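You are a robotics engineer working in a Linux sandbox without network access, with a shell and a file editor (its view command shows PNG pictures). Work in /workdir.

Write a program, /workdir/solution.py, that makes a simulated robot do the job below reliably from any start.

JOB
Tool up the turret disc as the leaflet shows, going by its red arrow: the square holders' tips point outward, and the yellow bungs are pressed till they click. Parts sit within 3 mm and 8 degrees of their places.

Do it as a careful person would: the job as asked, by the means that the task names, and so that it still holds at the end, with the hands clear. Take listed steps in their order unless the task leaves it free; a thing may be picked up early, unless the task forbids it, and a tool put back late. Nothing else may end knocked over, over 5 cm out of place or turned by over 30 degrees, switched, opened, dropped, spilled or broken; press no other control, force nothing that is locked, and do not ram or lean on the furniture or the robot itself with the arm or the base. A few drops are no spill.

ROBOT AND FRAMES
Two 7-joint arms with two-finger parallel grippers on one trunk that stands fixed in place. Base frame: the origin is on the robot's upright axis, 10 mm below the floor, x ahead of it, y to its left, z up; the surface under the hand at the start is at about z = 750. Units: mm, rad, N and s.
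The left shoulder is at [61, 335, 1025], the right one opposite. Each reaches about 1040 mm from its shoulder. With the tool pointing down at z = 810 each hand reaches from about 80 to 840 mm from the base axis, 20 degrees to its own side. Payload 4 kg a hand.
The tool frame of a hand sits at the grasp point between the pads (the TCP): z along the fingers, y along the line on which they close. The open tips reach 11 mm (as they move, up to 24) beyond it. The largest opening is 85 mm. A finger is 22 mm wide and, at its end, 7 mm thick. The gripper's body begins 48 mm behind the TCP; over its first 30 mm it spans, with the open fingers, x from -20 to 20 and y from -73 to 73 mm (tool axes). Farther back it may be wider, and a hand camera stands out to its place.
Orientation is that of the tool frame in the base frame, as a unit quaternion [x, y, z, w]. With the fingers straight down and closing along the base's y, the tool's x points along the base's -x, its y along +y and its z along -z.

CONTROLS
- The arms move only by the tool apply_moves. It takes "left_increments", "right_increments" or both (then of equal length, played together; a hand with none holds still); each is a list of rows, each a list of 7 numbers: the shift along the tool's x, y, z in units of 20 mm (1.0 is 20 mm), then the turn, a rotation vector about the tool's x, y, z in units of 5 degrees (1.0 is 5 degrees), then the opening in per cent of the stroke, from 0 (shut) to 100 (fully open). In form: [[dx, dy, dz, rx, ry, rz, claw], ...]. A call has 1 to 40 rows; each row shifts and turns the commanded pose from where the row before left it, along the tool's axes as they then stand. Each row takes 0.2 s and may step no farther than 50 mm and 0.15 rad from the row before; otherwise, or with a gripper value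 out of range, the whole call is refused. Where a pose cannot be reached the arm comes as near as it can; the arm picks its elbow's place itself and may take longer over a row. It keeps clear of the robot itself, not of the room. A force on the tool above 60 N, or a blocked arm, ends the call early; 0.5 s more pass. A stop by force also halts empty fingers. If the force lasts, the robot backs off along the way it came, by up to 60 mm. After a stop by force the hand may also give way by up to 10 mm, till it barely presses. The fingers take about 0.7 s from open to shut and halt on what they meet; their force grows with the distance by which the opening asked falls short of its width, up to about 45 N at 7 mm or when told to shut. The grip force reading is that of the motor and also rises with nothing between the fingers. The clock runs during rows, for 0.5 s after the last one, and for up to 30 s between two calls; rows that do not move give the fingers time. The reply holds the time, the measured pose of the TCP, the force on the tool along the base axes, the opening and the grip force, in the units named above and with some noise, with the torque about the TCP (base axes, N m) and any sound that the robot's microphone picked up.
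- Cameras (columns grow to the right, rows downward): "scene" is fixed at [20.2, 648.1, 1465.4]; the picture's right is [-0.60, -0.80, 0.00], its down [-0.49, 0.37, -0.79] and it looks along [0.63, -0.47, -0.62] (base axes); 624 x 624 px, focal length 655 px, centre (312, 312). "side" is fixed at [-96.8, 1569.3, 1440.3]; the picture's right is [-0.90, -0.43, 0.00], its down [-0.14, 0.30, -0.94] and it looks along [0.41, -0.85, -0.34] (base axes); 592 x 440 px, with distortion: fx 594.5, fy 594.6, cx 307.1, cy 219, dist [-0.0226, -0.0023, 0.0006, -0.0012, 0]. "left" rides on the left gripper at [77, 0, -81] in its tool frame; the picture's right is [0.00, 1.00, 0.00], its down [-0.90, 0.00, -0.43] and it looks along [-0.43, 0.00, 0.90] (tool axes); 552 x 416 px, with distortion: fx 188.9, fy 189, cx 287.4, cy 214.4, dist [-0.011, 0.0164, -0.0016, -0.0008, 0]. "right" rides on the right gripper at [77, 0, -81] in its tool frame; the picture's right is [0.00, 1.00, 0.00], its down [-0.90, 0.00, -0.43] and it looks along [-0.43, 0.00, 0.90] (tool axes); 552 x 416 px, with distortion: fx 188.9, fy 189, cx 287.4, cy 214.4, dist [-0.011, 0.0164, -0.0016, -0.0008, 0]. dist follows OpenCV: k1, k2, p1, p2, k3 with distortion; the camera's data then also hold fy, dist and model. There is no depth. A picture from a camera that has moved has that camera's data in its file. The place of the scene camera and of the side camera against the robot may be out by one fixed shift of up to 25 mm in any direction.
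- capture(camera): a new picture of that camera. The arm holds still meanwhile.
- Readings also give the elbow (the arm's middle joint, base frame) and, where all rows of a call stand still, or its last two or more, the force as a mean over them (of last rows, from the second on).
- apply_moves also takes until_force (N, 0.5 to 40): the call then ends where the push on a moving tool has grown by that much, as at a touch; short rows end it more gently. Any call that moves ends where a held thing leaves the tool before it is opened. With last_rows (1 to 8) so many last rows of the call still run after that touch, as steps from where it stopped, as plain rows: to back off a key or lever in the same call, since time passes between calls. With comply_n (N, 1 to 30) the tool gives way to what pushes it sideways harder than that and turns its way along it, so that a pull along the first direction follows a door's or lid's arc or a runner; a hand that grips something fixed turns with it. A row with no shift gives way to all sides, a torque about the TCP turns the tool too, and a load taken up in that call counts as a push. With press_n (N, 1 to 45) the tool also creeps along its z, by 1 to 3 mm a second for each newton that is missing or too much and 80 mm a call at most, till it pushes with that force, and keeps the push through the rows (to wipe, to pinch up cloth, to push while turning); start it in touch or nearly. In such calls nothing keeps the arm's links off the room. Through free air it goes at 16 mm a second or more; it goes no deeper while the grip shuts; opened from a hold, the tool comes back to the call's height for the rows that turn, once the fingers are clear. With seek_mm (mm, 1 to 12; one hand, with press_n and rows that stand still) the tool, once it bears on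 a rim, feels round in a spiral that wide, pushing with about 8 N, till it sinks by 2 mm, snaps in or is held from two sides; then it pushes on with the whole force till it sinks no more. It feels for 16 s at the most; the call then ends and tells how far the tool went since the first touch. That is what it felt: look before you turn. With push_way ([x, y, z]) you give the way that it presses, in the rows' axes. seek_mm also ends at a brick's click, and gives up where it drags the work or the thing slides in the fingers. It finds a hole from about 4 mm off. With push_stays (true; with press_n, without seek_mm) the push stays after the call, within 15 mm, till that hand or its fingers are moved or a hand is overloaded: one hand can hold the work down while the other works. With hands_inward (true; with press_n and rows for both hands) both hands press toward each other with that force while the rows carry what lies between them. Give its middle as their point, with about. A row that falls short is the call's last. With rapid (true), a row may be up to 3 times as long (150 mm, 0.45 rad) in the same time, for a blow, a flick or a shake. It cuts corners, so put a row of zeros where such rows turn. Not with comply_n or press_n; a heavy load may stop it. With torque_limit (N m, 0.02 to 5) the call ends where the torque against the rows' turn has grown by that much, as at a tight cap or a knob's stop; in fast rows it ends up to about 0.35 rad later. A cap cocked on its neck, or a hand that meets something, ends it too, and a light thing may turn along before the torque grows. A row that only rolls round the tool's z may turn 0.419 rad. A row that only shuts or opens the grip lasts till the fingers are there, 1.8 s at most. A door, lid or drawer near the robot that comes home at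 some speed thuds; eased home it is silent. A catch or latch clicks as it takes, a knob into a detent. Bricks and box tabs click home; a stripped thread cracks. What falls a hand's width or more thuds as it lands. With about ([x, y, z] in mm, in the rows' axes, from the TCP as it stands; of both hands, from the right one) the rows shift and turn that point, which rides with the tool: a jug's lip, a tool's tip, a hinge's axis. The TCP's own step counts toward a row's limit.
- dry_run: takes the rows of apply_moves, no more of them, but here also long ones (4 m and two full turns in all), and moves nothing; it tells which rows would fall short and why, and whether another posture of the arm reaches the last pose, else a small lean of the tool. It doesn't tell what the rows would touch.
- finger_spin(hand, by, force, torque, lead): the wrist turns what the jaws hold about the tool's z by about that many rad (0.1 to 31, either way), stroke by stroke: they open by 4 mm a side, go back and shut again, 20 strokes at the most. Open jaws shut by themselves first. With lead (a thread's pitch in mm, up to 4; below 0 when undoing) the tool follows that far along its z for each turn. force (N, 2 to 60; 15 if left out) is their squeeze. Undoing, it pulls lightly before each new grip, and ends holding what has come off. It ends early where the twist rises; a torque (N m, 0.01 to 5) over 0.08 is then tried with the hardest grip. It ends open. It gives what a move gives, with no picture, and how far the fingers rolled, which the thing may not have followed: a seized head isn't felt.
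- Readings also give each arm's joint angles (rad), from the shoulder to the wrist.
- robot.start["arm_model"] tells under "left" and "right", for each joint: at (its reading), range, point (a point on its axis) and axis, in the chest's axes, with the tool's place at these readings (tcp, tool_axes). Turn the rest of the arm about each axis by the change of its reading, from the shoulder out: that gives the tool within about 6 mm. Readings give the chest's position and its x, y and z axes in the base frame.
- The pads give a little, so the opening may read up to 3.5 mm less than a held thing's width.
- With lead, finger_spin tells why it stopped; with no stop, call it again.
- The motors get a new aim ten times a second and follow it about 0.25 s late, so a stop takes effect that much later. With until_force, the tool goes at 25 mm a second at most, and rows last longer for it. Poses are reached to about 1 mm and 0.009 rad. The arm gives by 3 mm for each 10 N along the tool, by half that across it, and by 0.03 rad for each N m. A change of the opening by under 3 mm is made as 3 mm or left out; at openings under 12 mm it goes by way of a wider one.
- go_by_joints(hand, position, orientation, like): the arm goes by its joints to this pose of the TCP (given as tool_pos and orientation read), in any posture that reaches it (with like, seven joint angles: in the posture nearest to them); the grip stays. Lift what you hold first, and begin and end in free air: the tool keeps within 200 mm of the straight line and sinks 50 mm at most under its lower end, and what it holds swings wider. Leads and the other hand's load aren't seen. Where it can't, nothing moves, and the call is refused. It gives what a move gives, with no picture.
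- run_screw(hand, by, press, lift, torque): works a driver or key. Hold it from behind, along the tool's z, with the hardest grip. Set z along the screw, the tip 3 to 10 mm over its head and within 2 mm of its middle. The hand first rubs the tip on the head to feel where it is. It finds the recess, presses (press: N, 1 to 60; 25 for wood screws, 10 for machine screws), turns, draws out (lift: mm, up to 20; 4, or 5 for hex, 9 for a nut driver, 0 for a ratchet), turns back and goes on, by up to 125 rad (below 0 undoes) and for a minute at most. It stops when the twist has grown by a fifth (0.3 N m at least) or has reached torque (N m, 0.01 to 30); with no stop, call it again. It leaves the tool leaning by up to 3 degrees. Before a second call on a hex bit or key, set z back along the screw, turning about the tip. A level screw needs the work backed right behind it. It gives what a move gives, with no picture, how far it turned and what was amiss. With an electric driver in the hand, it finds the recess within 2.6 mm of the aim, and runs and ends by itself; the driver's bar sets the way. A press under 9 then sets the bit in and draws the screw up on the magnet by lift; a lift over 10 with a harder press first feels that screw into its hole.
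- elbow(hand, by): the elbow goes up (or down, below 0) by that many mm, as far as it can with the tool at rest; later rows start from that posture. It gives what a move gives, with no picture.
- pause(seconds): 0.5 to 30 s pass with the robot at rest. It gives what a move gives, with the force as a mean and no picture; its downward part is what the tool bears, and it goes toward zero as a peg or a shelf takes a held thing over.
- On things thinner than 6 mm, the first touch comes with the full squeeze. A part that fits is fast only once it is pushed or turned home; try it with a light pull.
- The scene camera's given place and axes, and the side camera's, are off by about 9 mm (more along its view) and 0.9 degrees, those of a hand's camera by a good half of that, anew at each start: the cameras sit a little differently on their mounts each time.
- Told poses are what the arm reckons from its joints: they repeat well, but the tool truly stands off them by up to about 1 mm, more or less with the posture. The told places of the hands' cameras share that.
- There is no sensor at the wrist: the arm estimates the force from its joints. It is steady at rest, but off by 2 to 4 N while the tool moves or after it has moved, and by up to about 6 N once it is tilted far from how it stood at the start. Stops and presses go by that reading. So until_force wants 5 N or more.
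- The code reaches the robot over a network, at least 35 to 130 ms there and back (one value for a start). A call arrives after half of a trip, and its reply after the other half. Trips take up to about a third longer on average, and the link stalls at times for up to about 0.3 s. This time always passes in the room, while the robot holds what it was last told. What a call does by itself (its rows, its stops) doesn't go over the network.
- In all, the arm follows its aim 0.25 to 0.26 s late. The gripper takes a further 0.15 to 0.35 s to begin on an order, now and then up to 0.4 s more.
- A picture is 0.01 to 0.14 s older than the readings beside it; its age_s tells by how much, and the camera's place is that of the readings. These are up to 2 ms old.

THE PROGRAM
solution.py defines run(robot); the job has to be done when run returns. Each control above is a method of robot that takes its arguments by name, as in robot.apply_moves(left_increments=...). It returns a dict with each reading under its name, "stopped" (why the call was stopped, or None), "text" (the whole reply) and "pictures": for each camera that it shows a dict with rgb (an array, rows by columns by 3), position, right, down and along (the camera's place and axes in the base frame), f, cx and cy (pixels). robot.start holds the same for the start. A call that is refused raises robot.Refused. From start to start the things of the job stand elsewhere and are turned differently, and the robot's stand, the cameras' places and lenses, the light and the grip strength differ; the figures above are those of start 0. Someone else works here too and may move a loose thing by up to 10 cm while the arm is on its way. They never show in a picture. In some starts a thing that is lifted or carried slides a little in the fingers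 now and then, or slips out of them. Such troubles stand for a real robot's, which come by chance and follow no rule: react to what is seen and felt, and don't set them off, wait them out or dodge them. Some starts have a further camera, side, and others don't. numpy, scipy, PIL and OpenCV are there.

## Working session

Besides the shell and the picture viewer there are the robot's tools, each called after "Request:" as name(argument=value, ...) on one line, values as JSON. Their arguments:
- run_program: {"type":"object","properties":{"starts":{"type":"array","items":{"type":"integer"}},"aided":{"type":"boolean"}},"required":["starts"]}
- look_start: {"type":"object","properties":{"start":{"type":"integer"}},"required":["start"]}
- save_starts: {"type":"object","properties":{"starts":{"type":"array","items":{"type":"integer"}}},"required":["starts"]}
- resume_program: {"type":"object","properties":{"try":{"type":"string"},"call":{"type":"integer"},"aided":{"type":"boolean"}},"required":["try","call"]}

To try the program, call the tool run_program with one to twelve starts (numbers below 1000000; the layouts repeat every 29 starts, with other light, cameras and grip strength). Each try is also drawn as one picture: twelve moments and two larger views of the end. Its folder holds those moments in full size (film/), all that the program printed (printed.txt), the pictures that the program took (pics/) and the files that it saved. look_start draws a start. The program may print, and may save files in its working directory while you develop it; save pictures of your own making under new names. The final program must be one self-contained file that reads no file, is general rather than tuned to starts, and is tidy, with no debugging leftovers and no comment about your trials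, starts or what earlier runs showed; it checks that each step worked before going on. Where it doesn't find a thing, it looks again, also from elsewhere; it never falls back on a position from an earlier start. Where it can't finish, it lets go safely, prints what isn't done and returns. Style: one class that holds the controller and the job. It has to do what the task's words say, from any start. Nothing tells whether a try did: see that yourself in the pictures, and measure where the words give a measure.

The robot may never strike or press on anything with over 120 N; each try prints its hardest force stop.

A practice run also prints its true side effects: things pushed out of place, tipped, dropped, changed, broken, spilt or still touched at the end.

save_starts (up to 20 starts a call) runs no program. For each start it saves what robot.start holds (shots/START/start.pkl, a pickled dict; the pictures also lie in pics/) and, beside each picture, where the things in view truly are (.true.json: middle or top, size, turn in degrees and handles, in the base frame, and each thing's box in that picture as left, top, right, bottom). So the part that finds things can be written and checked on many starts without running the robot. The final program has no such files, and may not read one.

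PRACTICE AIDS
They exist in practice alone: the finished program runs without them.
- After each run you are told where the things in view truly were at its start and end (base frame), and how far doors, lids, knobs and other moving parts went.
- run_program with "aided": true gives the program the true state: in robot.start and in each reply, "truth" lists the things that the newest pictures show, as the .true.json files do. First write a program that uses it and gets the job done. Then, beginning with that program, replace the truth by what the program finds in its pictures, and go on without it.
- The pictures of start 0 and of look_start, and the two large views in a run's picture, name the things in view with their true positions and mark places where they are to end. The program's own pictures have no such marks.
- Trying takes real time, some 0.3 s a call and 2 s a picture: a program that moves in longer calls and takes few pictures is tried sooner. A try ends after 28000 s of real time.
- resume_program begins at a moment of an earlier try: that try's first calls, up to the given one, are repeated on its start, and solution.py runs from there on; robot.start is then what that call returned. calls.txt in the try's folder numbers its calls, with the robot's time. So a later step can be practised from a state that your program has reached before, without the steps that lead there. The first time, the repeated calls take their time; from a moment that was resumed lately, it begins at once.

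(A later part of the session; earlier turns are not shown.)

Request:
run_program(starts=[53,54,56,41,45,49], aided=true)

```text
start 53: the program ran to its end; ended at 3130 s after 1197 calls; force stops 0; side effects: tu sleeve1 on the floor; tu bung1 on the floor; picture: runs/021_start53/film.png
truly, at the start (base frame, mm): roughing holder middle [464.0, 349.0, 770.0], turned 119.0 degrees; finishing holder middle [531.0, 181.0, 770.0], turned 168.0 degrees; round holder middle [607.0, 456.0, 771.0], turned -170.0 degrees; reducing sleeve middle [536.0, -36.0, 758.0], turned 133.0 degrees; coated drill middle [826.0, -115.0, 796.0], turned -114.0 degrees; round holder middle [634.0, 324.0, 771.0], turned 4.0 degrees; reducing sleeve middle [538.0, 101.0, 758.0], turned -117.0 degrees; countersink middle [829.0, 26.0, 778.0], turned -48.0 degrees; round holder middle [659.0, 211.0, 771.0], turned 113.0 degrees; reducing sleeve middle [671.0, -233.0, 758.0], turned -49.0 degrees; reamer middle [780.0, -215.0, 801.0], turned -114.0 degrees; station bung middle [610.0, -85.0, 755.0], turned -3.0 degrees; station bung middle [604.0, -213.0, 755.0], turned -125.0 degrees; station bung middle [524.0, -177.0, 755.0], turned -55.0 degrees; short nylon block middle [547.0, 325.0, 760.0], turned -84.0 degrees; long nylon block middle [703.0, 365.0, 771.0], turned -84.0 degrees
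truly, at the end (base frame, mm): roughing holder middle [574.0, 76.0, 806.0], turned -173.0 degrees; finishing holder middle [756.0, 94.0, 806.0], turned 6.0 degrees; round holder middle [727.0, 34.0, 807.0], turned 94.0 degrees; reducing sleeve middle [615.0, 24.0, 830.0], turned 141.0 degrees; coated drill middle [615.0, 24.0, 861.0], turned -101.0 degrees; round holder middle [657.0, 165.0, 807.0], turned -134.0 degrees; reducing sleeve middle [352.0, 28.0, 14.0], turned 169.0 degrees; countersink middle [727.0, 34.0, 848.0], turned -53.0 degrees; round holder middle [615.0, 24.0, 807.0], turned 148.0 degrees; reducing sleeve middle [727.0, 34.0, 830.0], turned -129.0 degrees; reamer middle [780.0, -215.0, 801.0], turned -114.0 degrees; station bung middle [716.0, 147.0, 811.0], turned 39.0 degrees; station bung middle [294.0, 197.0, 14.0], turned -173.0 degrees; station bung middle [674.0, 5.0, 812.0], turned -29.0 degrees; short nylon block middle [542.0, 325.0, 760.0], turned -81.0 degrees
!lost t=197 c89 kind=bung width=0.000 z=180.32
!lost t=330 c151 kind=bung width=0.000 z=183.31
!lost t=676 c298 kind=round holder width=0.000 z=168.95
!lost t=784 c346 kind=round holder width=0.000 z=181.64
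!unsure t=1018 c436 kind=sleeve score=0.48 match=0.83 shift=0.1 -0.0 -0.4 home=False
!lost t=1078 c456 kind=sleeve width=0.000 z=169.27
!lost t=1190 c506 kind=sleeve width=0.000 z=185.56
Not done: the bung of station 8 is not in place.
Not done: the sleeve of station 7 is not in place.
Not done: the reamer of station 7 is not in place.
!end t=3130 c1197

start 54: the program ran to its end; ended at 1494 s after 664 calls; force stops 0; side effects: none; picture: runs/021_start54/film.png
truly, at the start (base frame, mm): roughing holder middle [603.0, 321.0, 770.0], turned -75.0 degrees; finishing holder middle [473.0, 311.0, 778.0], turned 160.0 degrees; round holder middle [667.0, 464.0, 779.0], turned -82.0 degrees; reducing sleeve middle [487.0, 206.0, 758.0], turned 144.0 degrees; coated drill middle [733.0, -47.0, 796.0], turned -95.0 degrees; round holder middle [821.0, 354.0, 771.0], turned 48.0 degrees; reducing sleeve middle [774.0, -292.0, 758.0], turned -57.0 degrees; countersink middle [504.0, -190.0, 778.0], turned 173.0 degrees; round holder middle [756.0, 329.0, 771.0], turned 165.0 degrees; reducing sleeve middle [530.0, -297.0, 758.0], turned -76.0 degrees; reamer middle [723.0, -157.0, 801.0], turned -95.0 degrees; station bung middle [522.0, -43.0, 754.0], turned -43.0 degrees; station bung middle [578.0, -104.0, 754.0], turned -53.0 degrees; station bung middle [595.0, -167.0, 754.0], turned 85.0 degrees; short nylon block middle [496.0, 340.0, 760.0], turned -110.0 degrees
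truly, at the end (base frame, mm): roughing holder middle [551.0, 102.0, 806.0], turned -174.0 degrees; finishing holder middle [733.0, 122.0, 806.0], turned 6.0 degrees; round holder middle [592.0, 49.0, 807.0], turned -129.0 degrees; reducing sleeve middle [592.0, 50.0, 830.0], turned 137.0 degrees; coated drill middle [592.0, 50.0, 861.0], turned 107.0 degrees; round holder middle [634.0, 192.0, 807.0], turned 40.0 degrees; reducing sleeve middle [705.0, 62.0, 830.0], turned -30.0 degrees; countersink middle [705.0, 62.0, 848.0], turned -168.0 degrees; round holder middle [705.0, 62.0, 807.0], turned 98.0 degrees; reducing sleeve middle [634.0, 192.0, 830.0], turned -27.0 degrees; reamer middle [634.0, 192.0, 866.0], turned -61.0 degrees; station bung middle [580.0, 162.0, 811.0], turned 6.0 degrees; station bung middle [693.0, 174.0, 810.0], turned 16.0 degrees; station bung middle [651.0, 32.0, 810.0], turned 170.0 degrees; short nylon block middle [496.0, 340.0, 760.0], turned -110.0 degrees; long nylon block middle [676.0, 394.0, 760.0], turned -82.0 degrees
!lost t=166 c72 kind=bung width=0.000 z=159.44
!slid t=451 c196 kind=bung shift=13.2 -5.0
!unsure t=477 c207 kind=bung score=0.23 match=0.17 shift=-0.0 0.1 0.0 home=False
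!lost t=532 c226 kind=bung width=0.000 z=181.71
!lost t=627 c273 kind=bung width=0.000 z=181.69
!lost t=792 c349 kind=red holder width=0.000 z=159.75
!lost t=1093 c484 kind=drill width=0.000 z=221.97
!lost t=1185 c531 kind=drill width=0.000 z=220.02
!lost t=1294 c580 kind=drill width=0.000 z=220.96
!end t=1494 c664

start 56: the program ran to its end; ended at 2131 s after 842 calls; force stops 0; side effects: none; picture: runs/021_start56/film.png
truly, at the start (base frame, mm): roughing holder middle [537.0, 302.0, 772.0], turned 152.0 degrees; finishing holder middle [546.0, 60.0, 772.0], turned -121.0 degrees; round holder middle [710.0, 301.0, 773.0], turned 145.0 degrees; reducing sleeve middle [559.0, -84.0, 760.0], turned -64.0 degrees; coated drill middle [743.0, -235.0, 798.0], turned -88.0 degrees; round holder middle [699.0, 206.0, 773.0], turned 94.0 degrees; reducing sleeve middle [623.0, -111.0, 760.0], turned -173.0 degrees; countersink middle [602.0, -161.0, 780.0], turned 94.0 degrees; round holder middle [717.0, 107.0, 773.0], turned -130.0 degrees; reducing sleeve middle [654.0, -178.0, 760.0], turned -145.0 degrees; reamer middle [746.0, -345.0, 803.0], turned -88.0 degrees; station bung middle [626.0, -274.0, 757.0], turned -148.0 degrees; station bung middle [567.0, -335.0, 757.0], turned -168.0 degrees; station bung middle [655.0, -403.0, 757.0], turned -89.0 degrees; short nylon block middle [629.0, 204.0, 762.0], turned -89.0 degrees; drill block middle [745.0, -290.0, 758.0], turned -88.0 degrees
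truly, at the end (base frame, mm): roughing holder middle [636.0, -46.0, 808.0], turned -179.0 degrees; finishing holder middle [820.0, -43.0, 808.0], turned 1.0 degrees; round holder middle [727.0, 35.0, 809.0], turned 112.0 degrees; reducing sleeve middle [631.0, -78.0, 756.0], turned 77.0 degrees; coated drill middle [672.0, -102.0, 863.0], turned 179.0 degrees; round holder middle [672.0, -102.0, 809.0], turned 56.0 degrees; reducing sleeve middle [786.0, -101.0, 832.0], turned 164.0 degrees; countersink middle [786.0, -101.0, 850.0], turned 102.0 degrees; round holder middle [786.0, -101.0, 809.0], turned -138.0 degrees; reducing sleeve middle [672.0, -102.0, 832.0], turned 176.0 degrees; reamer middle [746.0, -345.0, 803.0], turned -88.0 degrees; station bung middle [784.0, 13.0, 813.0], turned 57.0 degrees; station bung middle [729.0, -125.0, 813.0], turned -79.0 degrees; station bung middle [670.0, 11.0, 814.0], turned 119.0 degrees
!lost t=205 c83 kind=bung width=0.000 z=158.95
!lost t=310 c131 kind=bung width=0.000 z=178.36
!lost t=418 c180 kind=bung width=0.000 z=181.54
!lost t=564 c237 kind=bung width=0.000 z=126.16
!lost t=976 c396 kind=red holder width=0.000 z=141.57
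!lost t=1218 c498 kind=sleeve width=0.000 z=167.04
!shove t=1381 c560 kind=sleeve cost=0.12 length=56
!lost t=1453 c581 kind=sleeve width=0.000 z=105.46
!lost t=1544 c623 kind=sleeve width=0.000 z=30.85
!shove t=1626 c660 kind=sleeve cost=-1.50 length=16
!shove t=1689 c676 kind=sleeve cost=5.19 length=16
!shove t=1737 c690 kind=sleeve cost=6.52 length=16
!shove t=1783 c704 kind=sleeve cost=None length=None plan=None
!noplan t=1783 c704 kind=sleeve parts=1
!lost t=1808 c710 kind=drill width=0.000 z=115.94
!lost t=1920 c758 kind=drill width=0.000 z=221.33
!cross t=1927 c760 hand=right miss=156.07 stop=None odd=True
Not done: the sleeve of station 7 is not in place.
Not done: the reamer of station 7 is not in place.
!end t=2131 c842

start 41: the program ran to its end; ended at 1667 s after 676 calls; force stops 0; side effects: tu reamer on the floor; picture: runs/021_start41/film.png
truly, at the start (base frame, mm): roughing holder middle [435.0, 180.0, 776.0], turned -72.0 degrees; finishing holder middle [514.0, 30.0, 776.0], turned -176.0 degrees; round holder middle [488.0, 352.0, 777.0], turned -53.0 degrees; reducing sleeve middle [569.0, -230.0, 764.0], turned 26.0 degrees; coated drill middle [799.0, -181.0, 802.0], turned -75.0 degrees; round holder middle [742.0, 261.0, 785.0], turned -85.0 degrees; reducing sleeve middle [506.0, -238.0, 764.0], turned 142.0 degrees; countersink middle [841.0, -86.0, 784.0], turned 117.0 degrees; round holder middle [637.0, 150.0, 777.0], turned -161.0 degrees; reducing sleeve middle [558.0, -140.0, 764.0], turned 102.0 degrees; reamer middle [827.0, -287.0, 807.0], turned -75.0 degrees; station bung middle [728.0, -217.0, 761.0], turned 170.0 degrees; station bung middle [548.0, -289.0, 761.0], turned -168.0 degrees; station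 bung middle [575.0, -414.0, 761.0], turned -52.0 degrees; short nylon block middle [521.0, 184.0, 766.0], turned -81.0 degrees; long nylon block middle [742.0, 261.0, 766.0], turned -85.0 degrees
truly, at the end (base frame, mm): roughing holder middle [565.0, -62.0, 812.0], turned -171.0 degrees; finishing holder middle [746.0, -32.0, 812.0], turned 9.0 degrees; round holder middle [642.0, 32.0, 813.0], turned -75.0 degrees; reducing sleeve middle [721.0, -93.0, 836.0], turned 34.0 degrees; coated drill middle [609.0, -112.0, 867.0], turned -59.0 degrees; round holder middle [721.0, -93.0, 813.0], turned -151.0 degrees; reducing sleeve middle [609.0, -112.0, 836.0], turned 153.0 degrees; countersink middle [721.0, -93.0, 854.0], turned 123.0 degrees; round holder middle [609.0, -112.0, 813.0], turned 177.0 degrees; reducing sleeve middle [642.0, 32.0, 836.0], turned 90.0 degrees; reamer middle [168.0, -547.0, 15.0], turned 13.0 degrees; station bung middle [668.0, -126.0, 817.0], turned -178.0 degrees; station bung middle [702.0, 18.0, 817.0], turned -130.0 degrees; station bung middle [590.0, 0.0, 817.0], turned -7.0 degrees
!lost t=199 c87 kind=bung width=0.000 z=127.64
!lost t=555 c227 kind=red holder width=0.000 z=22.78
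!lost t=930 c395 kind=reamer width=0.000 z=210.77
!wide t=1073 c456 kind=reamer old=0.24 new=0.36
!lost t=1088 c464 kind=reamer width=0.000 z=131.58
Not done: the reamer of station 7 is not in place.
!end t=1667 c676

start 45: the program ran to its end; ended at 1793 s after 709 calls; force stops 0; side effects: none; picture: runs/021_start45/film.png
truly, at the start (base frame, mm): roughing holder middle [576.0, 383.0, 769.0], turned 65.0 degrees; finishing holder middle [632.0, 271.0, 777.0], turned 156.0 degrees; round holder middle [711.0, 448.0, 770.0], turned 96.0 degrees; reducing sleeve middle [445.0, -274.0, 757.0], turned 43.0 degrees; coated drill middle [723.0, -164.0, 795.0], turned -97.0 degrees; round holder middle [790.0, 354.0, 778.0], turned -92.0 degrees; reducing sleeve middle [617.0, -384.0, 757.0], turned -7.0 degrees; countersink middle [746.0, -105.0, 777.0], turned 125.0 degrees; round holder middle [684.0, 172.0, 770.0], turned 24.0 degrees; reducing sleeve middle [452.0, -194.0, 757.0], turned -2.0 degrees; reamer middle [710.0, -273.0, 800.0], turned -97.0 degrees; station bung middle [531.0, 15.0, 754.0], turned 72.0 degrees; station bung middle [611.0, -131.0, 754.0], turned 154.0 degrees; station bung middle [553.0, -196.0, 754.0], turned 170.0 degrees; drill block middle [716.0, -219.0, 755.0], turned -97.0 degrees; short nylon block middle [657.0, 298.0, 759.0], turned -114.0 degrees
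truly, at the end (base frame, mm): roughing holder middle [580.0, 60.0, 805.0], turned 171.0 degrees; finishing holder middle [762.0, 33.0, 805.0], turned -8.0 degrees; round holder middle [607.0, -1.0, 806.0], turned 33.0 degrees; reducing sleeve middle [682.0, 125.0, 829.0], turned 71.0 degrees; coated drill middle [607.0, -1.0, 860.0], turned -67.0 degrees; round holder middle [719.0, -18.0, 806.0], turned -158.0 degrees; reducing sleeve middle [719.0, -18.0, 829.0], turned 22.0 degrees; countersink middle [719.0, -18.0, 847.0], turned 134.0 degrees; round holder middle [683.0, 125.0, 806.0], turned 104.0 degrees; reducing sleeve middle [607.0, -1.0, 829.0], turned 10.0 degrees; reamer middle [682.0, 125.0, 865.0], turned -71.0 degrees; station bung middle [735.0, 94.0, 810.0], turned 51.0 degrees; station bung middle [623.0, 111.0, 810.0], turned 47.0 degrees; station bung middle [659.0, -33.0, 810.0], turned -126.0 degrees
!width t=330 c124 width=15.60 want=19.50
!lost t=486 c182 kind=blue holder width=0.000 z=171.89
!lost t=599 c231 kind=blue holder width=0.000 z=147.23
!lost t=1071 c408 kind=red holder width=0.000 z=109.55
!lost t=1176 c457 kind=red holder width=0.000 z=104.88
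!lost t=1341 c525 kind=red holder width=0.000 z=120.13
!end t=1793 c709

start 49: the program ran to its end; ended at 1523 s after 635 calls; force stops 0; side effects: tu reamer on the floor; picture: runs/021_start49/film.png
truly, at the start (base frame, mm): roughing holder middle [500.0, 318.0, 782.0], turned -178.0 degrees; finishing holder middle [630.0, 216.0, 774.0], turned 65.0 degrees; round holder middle [728.0, 420.0, 783.0], turned -87.0 degrees; reducing sleeve middle [584.0, -161.0, 762.0], turned -71.0 degrees; coated drill middle [727.0, -168.0, 799.0], turned -109.0 degrees; round holder middle [823.0, 265.0, 775.0], turned -146.0 degrees; reducing sleeve middle [794.0, -331.0, 762.0], turned -53.0 degrees; countersink middle [749.0, -107.0, 782.0], turned 75.0 degrees; round holder middle [725.0, 193.0, 775.0], turned 18.0 degrees; reducing sleeve middle [486.0, -327.0, 762.0], turned 121.0 degrees; reamer middle [691.0, -272.0, 805.0], turned -109.0 degrees; station bung middle [527.0, -76.0, 758.0], turned 55.0 degrees; station bung middle [508.0, -268.0, 758.0], turned -75.0 degrees; station bung middle [560.0, -269.0, 758.0], turned 93.0 degrees; drill block middle [709.0, -220.0, 760.0], turned -109.0 degrees; short nylon block middle [513.0, 283.0, 764.0], turned -88.0 degrees
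truly, at the end (base frame, mm): roughing holder middle [571.0, 56.0, 810.0], turned 180.0 degrees; finishing holder middle [754.0, 55.0, 810.0], turned 0.0 degrees; round holder middle [605.0, -1.0, 811.0], turned -145.0 degrees; reducing sleeve middle [605.0, -1.0, 834.0], turned -60.0 degrees; coated drill middle [605.0, -1.0, 864.0], turned -80.0 degrees; round holder middle [719.0, -2.0, 811.0], turned 138.0 degrees; reducing sleeve middle [663.0, 136.0, 834.0], turned 29.0 degrees; countersink middle [718.0, -1.0, 852.0], turned 83.0 degrees; round holder middle [663.0, 135.0, 811.0], turned -23.0 degrees; reducing sleeve middle [719.0, -1.0, 834.0], turned -168.0 degrees; reamer middle [506.0, 319.0, 12.0], turned 157.0 degrees; station bung middle [720.0, 111.0, 815.0], turned 78.0 degrees; station bung middle [607.0, 112.0, 814.0], turned -62.0 degrees; station bung middle [663.0, -24.0, 815.0], turned 108.0 degrees; short nylon block middle [513.0, 284.0, 764.0], turned -87.0 degrees
!slid t=164 c71 kind=bung shift=0.8 -7.8
!lost t=424 c192 kind=sleeve width=0.000 z=199.15
!lost t=618 c287 kind=reamer width=0.000 z=141.20
!lost t=719 c335 kind=reamer width=0.000 z=242.94
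!width t=816 c379 width=0.000 want=15.20
!lost t=938 c423 kind=reamer width=0.000 z=99.14
Not done: the reamer of station 7 is not in place.
!end t=1523 c635
```

```bash
cd /workdir && ls && wc -l src/* && cat build.sh && ls runs | tail -20
```

```text
build.sh
pics
runs
shots
solution.py
src
start0
tmp
  151 src/00_head.py
  136 src/04_shapes.py
   50 src/06_grasps.py
   18 src/08_class.py
  140 src/10_arm.py
   72 src/20_pictures.py
  140 src/30_disc.py
  327 src/40_things.py
  199 src/50_room.py
  142 src/60_plan.py
  344 src/70_job.py
   10 src/90_run.py
 1729 total
#!/bin/sh
cd /workdir
if [ "$1" = final ]; then cat src/*.py | grep -v '#D$' > solution.py; else cat src/*.py tmp/logwrap.py $1 > solution.py; fi
python -c "import solution"
018_start18
018_start19
018_start21
018_start22
018_start8
019_start15
019_start18
019_start21
019_start22
019_start8
020_start15
020_start18
020_start22
020_start8
021_start41
021_start45
021_start49
021_start53
021_start54
021_start56
```

```bash
cd /workdir && cat src/00_head.py src/04_shapes.py src/06_grasps.py src/08_class.py src/10_arm.py
```

```text
"""Tools up the turret disc as its leaflet shows. Lengths are in mm, angles in rad, poses 4 x 4."""

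from collections import Counter
from contextlib import suppress
from functools import cache
from itertools import combinations, product
from types import SimpleNamespace as Record

import cv2
import numpy as np
from scipy import ndimage
from scipy.optimize import least_squares
from scipy.spatial.transform import Rotation

UP = np.array([0.0, 0.0, 1.0])
HANDS = ("left", "right")

# The disc, in its own frame: origin in the middle of its top, x along the red arrow.
DISC_HEIGHT, DISC_RADIUS, STATION_RADIUS, HOLE_RADIUS = 66.0, 106.3, 80.0, 10.75
ARROW = np.array([[2.5, 16.0, 5.0], [2.5, -16.0, 5.0], [35.0, 0.0, 5.0]])

# Strong colours as hue, spread of hue and least saturation, all against the grey of the fingers.
HUES = {"yellow": (1.25, 0.3, 0.3), "bronze": (0.75, 0.4, 0.17), "gold": (1.1, 0.4, 0.15),
        "red": (0.03, 0.35, 0.3), "blue": (-2.05, 0.6, 0.2)}
COLOURS = ("bench", "white", "steel", "gleam", "black", "hole", *HUES)

SQUARES = ("blue holder", "red holder")
TOOLS = ("drill", "countersink", "reamer")
# Where the holes lie along each block.
BLOCKS = {"drill block": (-55, 0, 55), "short block": (-35, 35), "long block": (-70, 0, 70)}

# The leaflet's panels in their order: which part goes to which station. Station 1 is at the arrow's tip.
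PANELS = ([("bung", 3), ("bung", 6), ("bung", 8)],
          [("blue holder", 5), ("red holder", 1)],
          [("round holder", 2), ("round holder", 4), ("round holder", 7)],
          [("sleeve", 2), ("sleeve", 4), ("sleeve", 7)],
          [("drill", 2), ("countersink", 4), ("reamer", 7)])
STEPS = [step for panel in PANELS for step in panel]
# For each part: what takes it, and how high that thing's mouth and the seated part's foot are over the disc.
SEATS = {"bung": ("station", 0, -10), "sleeve": ("round holder", 30, 6),
         **dict.fromkeys((*SQUARES, "round holder"), ("station", 0, -30)),
         **dict.fromkeys(TOOLS, ("sleeve", 40, 4))}

CLICK_FORCES = (20, 30, 38, 45, 45)
CELL = 5.0
LONG_CLIMB = (10, 6, 10, 4, 6, 3, 4, 2, 1, 1)
FREE_CLIMB = (4, 3, 3, 2, 3, 2, 2, 1.2, 1.2, 0.8)
STROKE = 85.0
PAD = 11.0
CAMERA = np.array([77.0, 0.0, -81.0])
WRIST_REACH = 715.0
# The palm and what is mounted on a hand, as boxes in the tool's frame.
MOUNTED = (((-20, 20), (-32, 32), (-46, -45)), ((45, 108), (-22, 22), (-120, -66)),
           ((45, 88), (-46, 46), (-185, -142)), ((-63, -45), (-25, 25), (-132, -80)))
# Gaps between the hand and the things around it. Each level names the gaps of the pads, the links and the body.
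MARGINS = (0, 2, 4, 8, 14)
MARGIN_LEVELS = np.array([(0, 1, 2), (1, 2, 3), (2, 2, 3), (3, 3, 3), (4, 4, 4)])
MARGIN_COSTS = np.array([np.inf, 3.0, 1.0, 0.4, 0.1, 0.0])


def unit(v):
    return v / np.maximum(np.linalg.norm(v, axis=-1, keepdims=True), 1e-9)


def dot(a, b):
    return np.sum(a * b, axis=-1)


def pose(shift=(0, 0, 0), turn=(0, 0, 0)):
    """Poses from shifts and rotation vectors, which may be stacked."""
    shift, turn = np.broadcast_arrays(np.asarray(shift, float), np.asarray(turn, float))
    out = np.zeros(shift.shape[:-1] + (4, 4))
    turns = Rotation.from_rotvec(np.array(turn).reshape(-1, 3)).as_matrix()
    out[..., :3, :3] = turns.reshape(shift.shape + (3,))
    out[..., :3, 3] = shift
    out[..., 3, 3] = 1
    return out


def inverse(frames):
    return np.linalg.inv(frames)


def carry(frames, points):
    """Points of a frame (or of each of a stack of frames) in the frame's parent."""
    return points @ np.swapaxes(frames[..., :3, :3], -1, -2) + frames[..., None, :3, 3]


def raised(frames, by):
    return pose(np.multiply.outer(by, UP)) @ frames


def distance(one, other):
    return np.linalg.norm((one - other)[..., :3, 3], axis=-1)


def turn_of(frame):
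    return Rotation.from_matrix(frame[:3, :3]).as_rotvec()


def angle(one, other, axis):
    return np.arctan2(dot(np.cross(one, other), axis), dot(one, other))


def swung(ways, axis, by):
    """Directions square to an axis, turned about it."""
    return np.cos(by) * ways + np.sin(by) * np.cross(axis, ways)


def pointing(position, fingers, closing):
    """Tool poses from the directions in which the fingers point and close."""
    tools = pose(position + 0 * fingers)
    tools[..., :3, :3] = np.stack([np.cross(closing, fingers), closing, fingers], axis=-1)
    return tools


def facing(spins, pitches):
    """Tool attitudes with level jaws: turned about the vertical, and leaning about the line on which they close."""
    return pose(turn=np.outer(spins, UP)) @ pose(turn=np.outer(np.pi + pitches, (0, 1, 0)))


def bearing(angles):
    angles = np.asarray(angles, float)
    return np.stack([np.cos(angles), np.sin(angles), np.zeros_like(angles)], axis=-1)


def circle(count):
    return np.arange(count) * 2 * np.pi / count


def ramp(values, start, end):
    return np.clip((values - start) / (end - start), 0, 1)


def lattice(*axes):
    return np.stack(np.meshgrid(*axes, indexing="ij"), axis=-1).reshape(-1, len(axes))


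def tip_reach(opening):
    """How far the finger tips reach beyond the grasp point."""
    return np.sqrt(57.15 ** 2 - (opening / 2 - 5.4) ** 2) - 33.0


def finger_links(opening, tip):
    """The links of one finger as chains of cross sections (z, inner y, outer y, half width in x)."""
    inner = opening / 2
    return [[(tip, inner, inner + 7, 11), (tip - 7, inner, inner + 12, 11), (tip - 38, inner, inner + 15, 11)],
            [(tip - 38, inner + 1, inner + 18, 13), (tip - 47, inner + 1, inner + 31, 19),
             (-78, 5, 60 + 0.15 * opening, 19)]]


def solid(colour, lower, upper):
    """A convex piece between two rings of corners that run anticlockwise."""
    rings = np.array([lower, upper], float)
    along = np.roll(rings, -1, axis=1) - rings
    cap = unit(np.cross(along[0, 0], along[0, 1]))
    normals = np.vstack([unit(np.cross(along[0], rings[1] - rings[0])), -cap, cap])
    return Record(colour=COLOURS.index(colour), rings=rings, normals=normals,
                  offsets=dot(normals, np.vstack([rings[0], rings[:, 0]])))


def turned(colour, low, high, radius, top=None, sides=24):
    ring = bearing(circle(sides))
    return solid(colour, radius * ring + low * UP, (top or radius) * ring + high * UP)


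def box(colour, low, high, length, width, middle=0.0):
    ring = np.array([[1, 1, 0], [-1, 1, 0], [-1, -1, 0], [1, -1, 0]]) * [length / 2, width / 2, 0] + [middle, 0, 0]
    return solid(colour, ring + low * UP, ring + high * UP)


def shape(*pieces, rests=()):
    """A thing's shape, with points along its edges and over its skin. The first piece is its main one.

    rests are the turns about x and y at which it can lie on a level surface, besides upright."""
    corners = np.concatenate([piece.rings.reshape(-1, 3) for piece in pieces])
    size = np.linalg.norm(np.ptp(corners, axis=0))
    edges, skin = [], []
    for number, piece in enumerate(pieces):
        (lower, upper), count = piece.rings, len(piece.rings[0])
        for k in range(count):
            after = (k + 1) % count
            for start, end, faces in ((lower[k], lower[after], (k, count)), (upper[k], upper[after], (k, count + 1)),
                                      (lower[after], upper[after], (k, after))):
                length = np.linalg.norm(end - start)
                steps = int(length / max(2.5, size / 40)) + 1
                edges += [[*(start + (end - start) * (step + 0.5) / steps), *unit(end - start),
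                           *piece.normals[list(faces)].ravel(), length / steps, number] for step in range(steps)]
            middles = piece.rings.mean(axis=1)
            for a, b, c, d in ((lower[k], lower[after], upper[k], upper[after]),
                               (lower[k], lower[after], middles[0], middles[0]),
                               (upper[k], upper[after], middles[1], middles[1])):
                across = np.linspace(0, 1, int(np.linalg.norm(b - a) / 3) + 2)[:, None]
                onward = np.linspace(0, 1, int(np.linalg.norm(c - a) / 3) + 2)[:, None, None]
                skin.append(((a + across * (b - a)) * (1 - onward) + (c + across * (d - c)) * onward).reshape(-1, 3))
    skin = np.concatenate(skin)
    skin = skin[np.unique((skin // 2.5).astype(int), axis=0, return_index=True)[1]]
    core = pieces[0].rings.mean(axis=(0, 1))
    turns = [(x, y, 0) for x, y in ((0, 0), *rests)] + [(0, y, 0) for y in (0.4, 0.8, 1.2, 1.95, 2.35, 2.75)]
    resting = pose(turn=turns) @ pose(-core)
    resting = raised(resting, -carry(resting, corners)[..., 2].min(axis=1))
    return Record(pieces=pieces, corners=corners, size=size, edges=np.array(edges), skin=skin, core=core,
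                  height=corners[:, 2].max(), round=len(pieces[0].rings[0]) > 4, probes=np.zeros((288, 48, 7), "f"),
                  rests=resting[:len(rests) + 1], leans=resting[len(rests) + 1:])


def entries(pieces, eye, points):
    """For each piece, where the rays from the eye enter it, as shares of the way to the points."""
    shares = []
    for piece in pieces:
        rates = (points - eye) @ piece.normals.T
        ways = (piece.offsets - piece.normals @ eye) / np.where(np.abs(rates) < 1e-9, 1e-9, rates)
        enter = np.where(rates <= -1e-9, ways, 0).max(axis=-1)
        shares.append(np.where(enter < np.where(rates > -1e-9, ways, np.inf).min(axis=-1), enter, np.inf))
    return np.array(shares)


def outline(form, eye):
    """The edges at which a shape's colour ends as seen from the eye, all in the shape's frame."""
    edges = form.edges
    sights = eye - edges[:, :3]
    edges = edges[(dot(edges[:, 6:9], sights) > 0) != (dot(edges[:, 9:12], sights) > 0)]
    points, tangents = edges[:, :3], edges[:, 3:6]
    outward = np.cross(tangents, unit(eye - points))
    lengths = edges[:, 12] * np.linalg.norm(outward, axis=1)
    outward = unit(outward) * np.sign(dot(outward, edges[:, 6:9] + edges[:, 9:12]))[:, None]
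    colours = np.array([piece.colour for piece in form.pieces])
    inside, outside = (entries(form.pieces, eye, points + gap * outward) for gap in (-0.3, 0.8))
    own = edges[:, 13].astype(int)
    beyond = np.where(np.isfinite(outside.min(axis=0)), colours[outside.argmin(axis=0)], -1)
    keep = (inside.argmin(axis=0) == own) & np.isfinite(inside.min(axis=0)) & (beyond != colours[own])
    return Record(points=points[keep], tangents=tangents[keep], outward=outward[keep], lengths=lengths[keep],
                  colours=colours[own][keep], own=own[keep])


def probes(form, eyes):
    """For each eye, points spread along the outline: their places, outward directions and colours."""
    sights = unit(eyes - form.core)
    slots = (np.round(np.arctan2(sights[:, 1], sights[:, 0]) * 12 / np.pi).astype(int) % 24 * 12
             + np.minimum(np.arccos(sights[:, 2]) * 12 / np.pi, 11).astype(int))
    for slot in set(slots[form.probes[slots, 0, 6] == 0]):
        around, down = slot // 12 * np.pi / 12, (slot % 12 + 0.5) * np.pi / 12
        seen = outline(form, form.core + (250 + form.size) * (np.sin(down) * bearing(around) + np.cos(down) * UP))
        shares = np.cumsum(seen.lengths * np.where(seen.colours == COLOURS.index("steel"), 0.4, 1))
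        picks = np.searchsorted(shares, (np.arange(48) + 0.5) / 48 * shares[-1])
        form.probes[slot] = np.column_stack([seen.points, seen.outward, seen.colours])[picks]
    return form.probes[slots]


def centre(thing):
    return carry(thing.pose, SHAPES[thing.kind].height / 2 * UP)[0]


def square_holder(colour):
    return shape(box(colour, 30, 56, 36, 36), turned("steel", 0, 30, 9.75), box("black", 39, 51, 22, 11, 29),
                 box("gold", 51, 53.5, 10, 9, 36), rests=[(np.pi, 0), (LEVEL, 0), (-LEVEL, 0), (0, -LEVEL)])


def block(height, length, width):
    return shape(box("white", 0, height, length, width), rests=[(LEVEL, 0), (0, LEVEL)])


LEVEL = np.pi / 2
SLAB = box("white", 0, 1, 4, 420, -2).rings[0]
SHAPES = {
    "bung": shape(turned("yellow", 10, 13, 15), turned("yellow", 0, 10, 9.75), turned("yellow", 13, 27, 7.8),
                  rests=[(0, 1.09), (0, 2.04), (0, np.pi)]),
    "blue holder": square_holder("blue"),
    "red holder": square_holder("red"),
    "round holder": shape(turned("black", 30, 60, 17.6), turned("steel", 0, 30, 9.75),
                          turned("hole", 60, 60.05, 10.2), rests=[(0, LEVEL), (0, 1.4), (0, np.pi)]),
    "sleeve": shape(turned("bronze", 0, 24, 9.7), turned("bronze", 24, 34, 13.3), turned("hole", 34, 34.05, 6),
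                    turned("hole", -0.05, 0, 6), rests=[(0, 1.42), (0, np.pi)]),
    "drill": shape(turned("gold", 0, 96, 5.75), turned("gold", 96, 100, 5.75, 0.5), rests=[(0, LEVEL)]),
    "countersink": shape(turned("black", 55, 63, 10.9), turned("black", 0, 55, 5.75),
                         turned("black", 63, 74, 10.9, 0.5), rests=[(0, 1.47)]),
    "reamer": shape(turned("steel", 76, 110, 7.6), turned("steel", 0, 76, 5.75), rests=[(0, 1.55), (0, np.pi)]),
    "drill block": block(30, 159, 50),
    "short block": block(38, 132, 60),
    "long block": block(38, 202, 60),
    "station": shape(turned("hole", -0.05, 0, HOLE_RADIUS)),
    "leaflet": shape(solid("white", SLAB, SLAB + [-139, 0, 262]), box("white", 0, 2, 190, 420, -97)),
    "disc": shape(turned("steel", -40, 0, DISC_RADIUS + 0.5), turned("steel", 0, 5, 65),
                  box("black", -DISC_HEIGHT, 12 - DISC_HEIGHT, 140, 200), turned("black", -DISC_HEIGHT, -40, 60)),
}




@cache
def hand_skin(opening, width=12.0):
    """Points over a hand that is to shut from this opening to this width, and the zone of the hand for each."""
    links = finger_links(opening, tip_reach(width))
    sections = np.concatenate([np.linspace(one, other, int((one[0] - other[0]) / 8) + 2)
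                               for link in links for one, other in zip(link, link[1:])])
    fingers = [lattice((-half, 0, half), np.outer((-1, 1), (inner, (inner + outer) / 2, outer)).ravel(), [z])
               for z, inner, outer, half in sections]
    body = [48 * bearing(circle(18)) + z * UP for z in range(-76, -320, -20)]
    body += [lattice(*(np.linspace(low, high, int((high - low) / 17) + 2) for low, high in spans)) for spans in MOUNTED]
    points = np.concatenate(fingers + body)
    return points, np.digitize(-points[:, 2], (20, 44))


@cache
def grasps(kind):
    """The ways to hold a part between the pads: tool poses in its frame, widths, and costs for weak holds."""
    form, rows = SHAPES[kind], []
    for piece, spin in product(form.pieces if form.round else form.pieces[:1], circle(1 if form.round else 4)):
        (low, high), (radius, upper) = piece.rings[:, 0, 2], piece.rings[:, 0, 0]
        if high - low < 7 or radius != upper:
            continue
        tip = tip_reach(2 * radius)
        face = lattice([0] if form.round else np.arange(-radius, radius) + 0.5, [0], np.arange(low, high) + 0.5)
        skin = carry(pose(turn=-spin * UP), form.skin[::2])
        proud = np.abs(skin[:, 1]) > radius + 0.7
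        for pitch in circle(48):
            corner = PAD * (abs(np.cos(pitch)) + abs(np.sin(pitch)))
            sides = np.maximum([corner - radius + 2, corner - radius + 4.5, 7] if form.round else [8, corner + 7.5], 0)
            anchors = lattice(np.unique([0, *sides, *-sides]), [0], np.linspace(low - 8, high + 8, 27))
            tools = pose(anchors, (0, np.pi + pitch, 0)) @ pose((PAD - tip) * UP)
            touch, near = carry(inverse(tools), face), carry(inverse(tools), skin)
            touch = ramp(np.maximum(np.abs(touch[..., 0]) - PAD, np.abs(touch[..., 2] - tip + 17) - 17), 0.5, -0.5)
            lengths = touch.sum(axis=1) ** (1 if form.round else 0.5)
            pinched = proud & (np.abs(near[..., 0]) < PAD + 1.5) & (near[..., 2] < tip + 1.5)
            good = (lengths > 5.5) & ~(pinched | (near[..., 2] < -40)).any(axis=1)
            costs = 8 / np.clip(lengths, 1, 24) + np.abs(anchors[:, 0]) / 40 + 0.2 * (np.abs(anchors[:, 0]) == 7)
            rows += [(pose(turn=spin * UP) @ tool, 2 * radius, cost) for tool, cost in zip(tools[good], costs[good])]
    tools, widths, costs = map(np.array, zip(*rows))
    return Record(tools=tools, widths=widths, costs=costs, opening=np.ptp(form.corners[:, 1]) + 11)


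def snags(kind, grasp, tools):
    """For each tool pose, whether the open fingers would catch on the part as they go straight up or down."""
    corners = carry(inverse(grasp), SHAPES[kind].corners)
    corners = corners[np.abs(corners[:, 1]) > grasps(kind).opening / 2 - 2]
    swept = corners - np.multiply.outer(np.arange(0, 60, 3), tools[:, None, 2, :3])
    return ((np.abs(swept[..., 0]) < PAD + 1.5) & (swept[..., 2] < tip_reach(0))).any(axis=(0, 2))


class TurretJob:
    """The arms' controller, the eyes and the job."""

    def __init__(self, robot):
        self.robot = robot
        self.state = dict(robot.start)
        self.opening = {hand: STROKE for hand in HANDS}
        self.mount = {hand: np.eye(4) for hand in HANDS}
        self.arm = {hand: self.measure_arm(hand) for hand in HANDS}
        self.aim = {hand: self.tool(hand) for hand in HANDS}
        self.green = {hand: np.array([-0.16, -0.16, 4.86]) for hand in HANDS}
        self.parked = self.held = self.disc = self.relief = None
        self.chart = self.grid = self.top = self.bare = None
        self.hands, self.fixed, self.loose, self.doubts = [], [], [], []
        self.seated = {}
        self.stale = True

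    # ------------------------------------------------------------------ arms

    def measure_arm(self, hand):
        model, chest = self.robot.start["arm_model"][hand], np.array(self.state["chest axes"])
        joints = np.array(model["point"]) @ chest + self.state["chest position"]
        return Record(shoulder=np.append(joints[0, :2], joints[1, 2]),
                      upper=np.linalg.norm(joints[3] - joints[1]), fore=np.linalg.norm(joints[5] - joints[3]),
                      hand=np.linalg.norm(np.array(model["tcp"]) - model["point"][5]),
                      joints=joints, axes=unit(np.array(model["axis"]) @ chest), at=np.array(model["at"]),
                      offsets=np.zeros(7), anchor=np.eye(4), bias=np.eye(4))

    def screws(self, hand):
        """How the hand shifts and turns with each joint, as the arm stands now."""
        arm, frame, rows = self.arm[hand], np.eye(4), []
        for joint, axis, turn in zip(arm.joints, arm.axes, self.state[hand + "_joint angles"] - arm.at):
            rows.append([*np.cross(carry(frame, joint)[0], frame[:3, :3] @ axis), *frame[:3, :3] @ axis])
            frame = frame @ pose(joint, turn * axis) @ pose(-joint)
        return np.array(rows)

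    def tool(self, hand):
        """The tool's pose, corrected for the offsets in the joints' readings."""
        turn = Rotation.from_quat(self.state[hand + "_orientation"]).as_rotvec()
        return self.arm[hand].bias @ pose(self.state[hand + "_tool_pos"], turn)

    def width(self, hand):
        return self.state[hand + "_gripper_width"]

    def arm_to(self, hand, wrist):
        """How the arm stands with its wrist at these places and its elbow up."""
        arm = self.arm[hand]
        reach, line = np.linalg.norm(wrist - arm.shoulder, axis=-1), unit(wrist - arm.shoulder)
        level = unit(np.cross(line, UP))
        along = (arm.upper ** 2 - arm.fore ** 2 + reach ** 2) / (2 * reach)
        out = np.sqrt(np.maximum(arm.upper ** 2 - along ** 2, 0))
        elbow = arm.shoulder + along[..., None] * line + out[..., None] * np.cross(level, line)
        return Record(wrist=wrist, reach=reach, elbow=elbow, level=level, forearm=unit(wrist - elbow),
                      lift=np.arcsin(line[..., 2]) + np.arctan2(out, along))

    def posture(self, hand, tools):
        """How the arm stands at these tool poses, with the three angles of its wrist."""
        fingers = tools[..., :3, 2]
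        now = self.arm_to(hand, tools[..., :3, 3] - self.arm[hand].hand * fingers)
        now.hinge = unit(np.cross(fingers, now.forearm))
        now.roll = angle(now.level, now.hinge, now.forearm)
        now.bend = angle(fingers, now.forearm, now.hinge)
        now.twist = angle(now.hinge, tools[..., :3, 1], fingers)
        return now

    def sweep(self, hand, start, goal, stride):
        """Tool poses, stride of them to a row, along which the wrist goes straight and its angles change evenly."""
        ends, arm = self.posture(hand, np.array([start, goal])), self.arm[hand]
        values = np.column_stack([ends.wrist - arm.shoulder, ends.roll, ends.bend, ends.twist])
        rows = int(max(distance(start, goal) / 10 / stride, np.linalg.norm(np.ptp(values[:, 3:], axis=0)) / 0.11)) + 1
        steps = np.linspace(*values, rows * stride + 1)[1:]
        nearest = min(*np.linalg.norm(values[:, :2], axis=1), 400)
        steps[:, :2] *= np.maximum(nearest / np.linalg.norm(steps[:, :2], axis=1, keepdims=True), 1)
        now = self.arm_to(hand, arm.shoulder + steps[:, :3])
        hinge = swung(now.level, now.forearm, steps[:, 3:4])
        fingers = swung(now.forearm, hinge, -steps[:, 4:5])
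        return pointing(now.wrist + arm.hand * fingers, fingers, swung(hinge, fingers, steps[:, 5:]))

    def reachable(self, hand, tools, slack=0.0):
        now = self.posture(hand, tools)
        excess = [(now.reach - WRIST_REACH) / 150, (220 - now.reach) / 150, 0.35 - now.bend, now.bend - 1.92,
                  np.abs(now.roll) - 1.65, np.abs(now.twist) - 2.65, now.lift - 1.42]
        return np.max(excess, axis=0) < slack

    def hold(self, hand, position, fingers, twist, slack=0.0):
        """The tool pose with this twist of the last joint, leaning out or in as far as the arm needs it to."""
        leans = np.outer(np.arange(0, 0.9, 0.02), (1, -1)).reshape(-1, 1) * np.cross(self.outward(hand, position), UP)
        fingers = Rotation.from_rotvec(leans).apply(unit(fingers))
        hinges = self.posture(hand, pointing(position, fingers, fingers)).hinge
        tools = pointing(position, fingers, swung(hinges, fingers, twist))
        return tools[self.reachable(hand, tools, slack).argmax()]

    def note(self, reply):
        self.state.update(reply)
        if self.held and "left the tool" in reply["text"]:
            self.held.slipped = True
        for hand, arm in self.arm.items():
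            bias = arm.anchor @ pose(*np.split(arm.offsets @ self.screws(hand), 2))
            self.aim[hand], arm.bias = bias @ inverse(arm.bias) @ self.aim[hand], bias
        return reply

    def drive(self, hand, tools, opening=None, rest=2, **options):
        """Plays one row for each pose, then rows at rest. Returns the last reply."""
        if opening is not None:
            self.opening[hand] = float(np.clip(opening, 0, STROKE))
        claw = 100 * self.opening[hand] / STROKE
        tools = [*tools] + [tools[-1] if tools else self.aim[hand]] * rest
        while tools:
            batch, tools, rows = tools[:40], tools[40:], []
            for tool in batch:
                step = inverse(self.aim[hand]) @ tool
                row = [*step[:3, 3] / 20, *np.degrees(turn_of(step)) / 5, claw]
                rows.append([round(float(value), 6) for value in row])
                self.aim[hand] = tool
            reply = self.note(self.robot.apply_moves(**{hand + "_increments": rows}, **options))
            miss = inverse(self.aim[hand]) @ self.tool(hand)
            astray = max(np.linalg.norm(miss[:3, 3]) / 1.7, np.linalg.norm(turn_of(miss)) / 0.014) > (5 if tools else 1)
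            if reply["stopped"] or options or astray or "now the measured one" in reply["text"]:
                self.aim[hand] = self.tool(hand)
                break
        return reply

    def line(self, start, goal, step):
        """Poses on the straight way from start to goal."""
        shift, turn = goal[:3, 3] - start[:3, 3], turn_of(inverse(start) @ goal)
        count = int(max(np.linalg.norm(shift) / step, np.linalg.norm(turn) / 0.125)) + 1
        shares = np.arange(1, count + 1)[:, None] / count
        return list(pose(shares * shift) @ start @ pose(turn=shares * turn))

    def slide(self, hand, goal, step=15.0, **options):
        if options:
            self.aim[hand] = self.tool(hand)
        return self.drive(hand, self.line(self.aim[hand], goal, step), **options)

    def lifted(self, hand, tool, height):
        if tool[2, 3] >= height:
            return tool
        return self.hold(hand, np.append(tool[:2, 3], height), tool[:3, 2], self.posture(hand, tool).twist, 0.04)

    def tidy_arm(self, hand):
        """Brings a sunken elbow up again, and joints that have swung through back round."""
        tool, side = self.tool(hand), -1 if hand == "left" else 1
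        tool = self.hold(hand, tool[:3, 3], tool[:3, 2], np.clip(self.posture(hand, tool).twist, -2.6, 2.6))
        now = self.posture(hand, tool)
        usual = np.array([side * np.arctan2(now.level[0], -now.level[1]), LEVEL - now.lift, 0, 1.3,
                          -side * now.roll, now.bend, -side * now.twist])
        sag = now.elbow[2] - self.state[hand + "_elbow"][2]
        with suppress(self.robot.Refused):
            if (np.abs(usual - self.state[hand + "_joint angles"]).max() > 1.4
                    and tool[2, 3] > self.arm[hand].shoulder[2] - 80):
                self.say("!joints")  #D
                self.note(self.robot.go_by_joints(hand=hand, position=tool[:3, 3].tolist(), like=usual.tolist(),
                                                  orientation=Rotation.from_matrix(tool[:3, :3]).as_quat().tolist()))
                self.aim[hand] = self.tool(hand)
            elif sag > 25:
                self.note(self.robot.elbow(hand=hand, by=float(sag - 8)))
```

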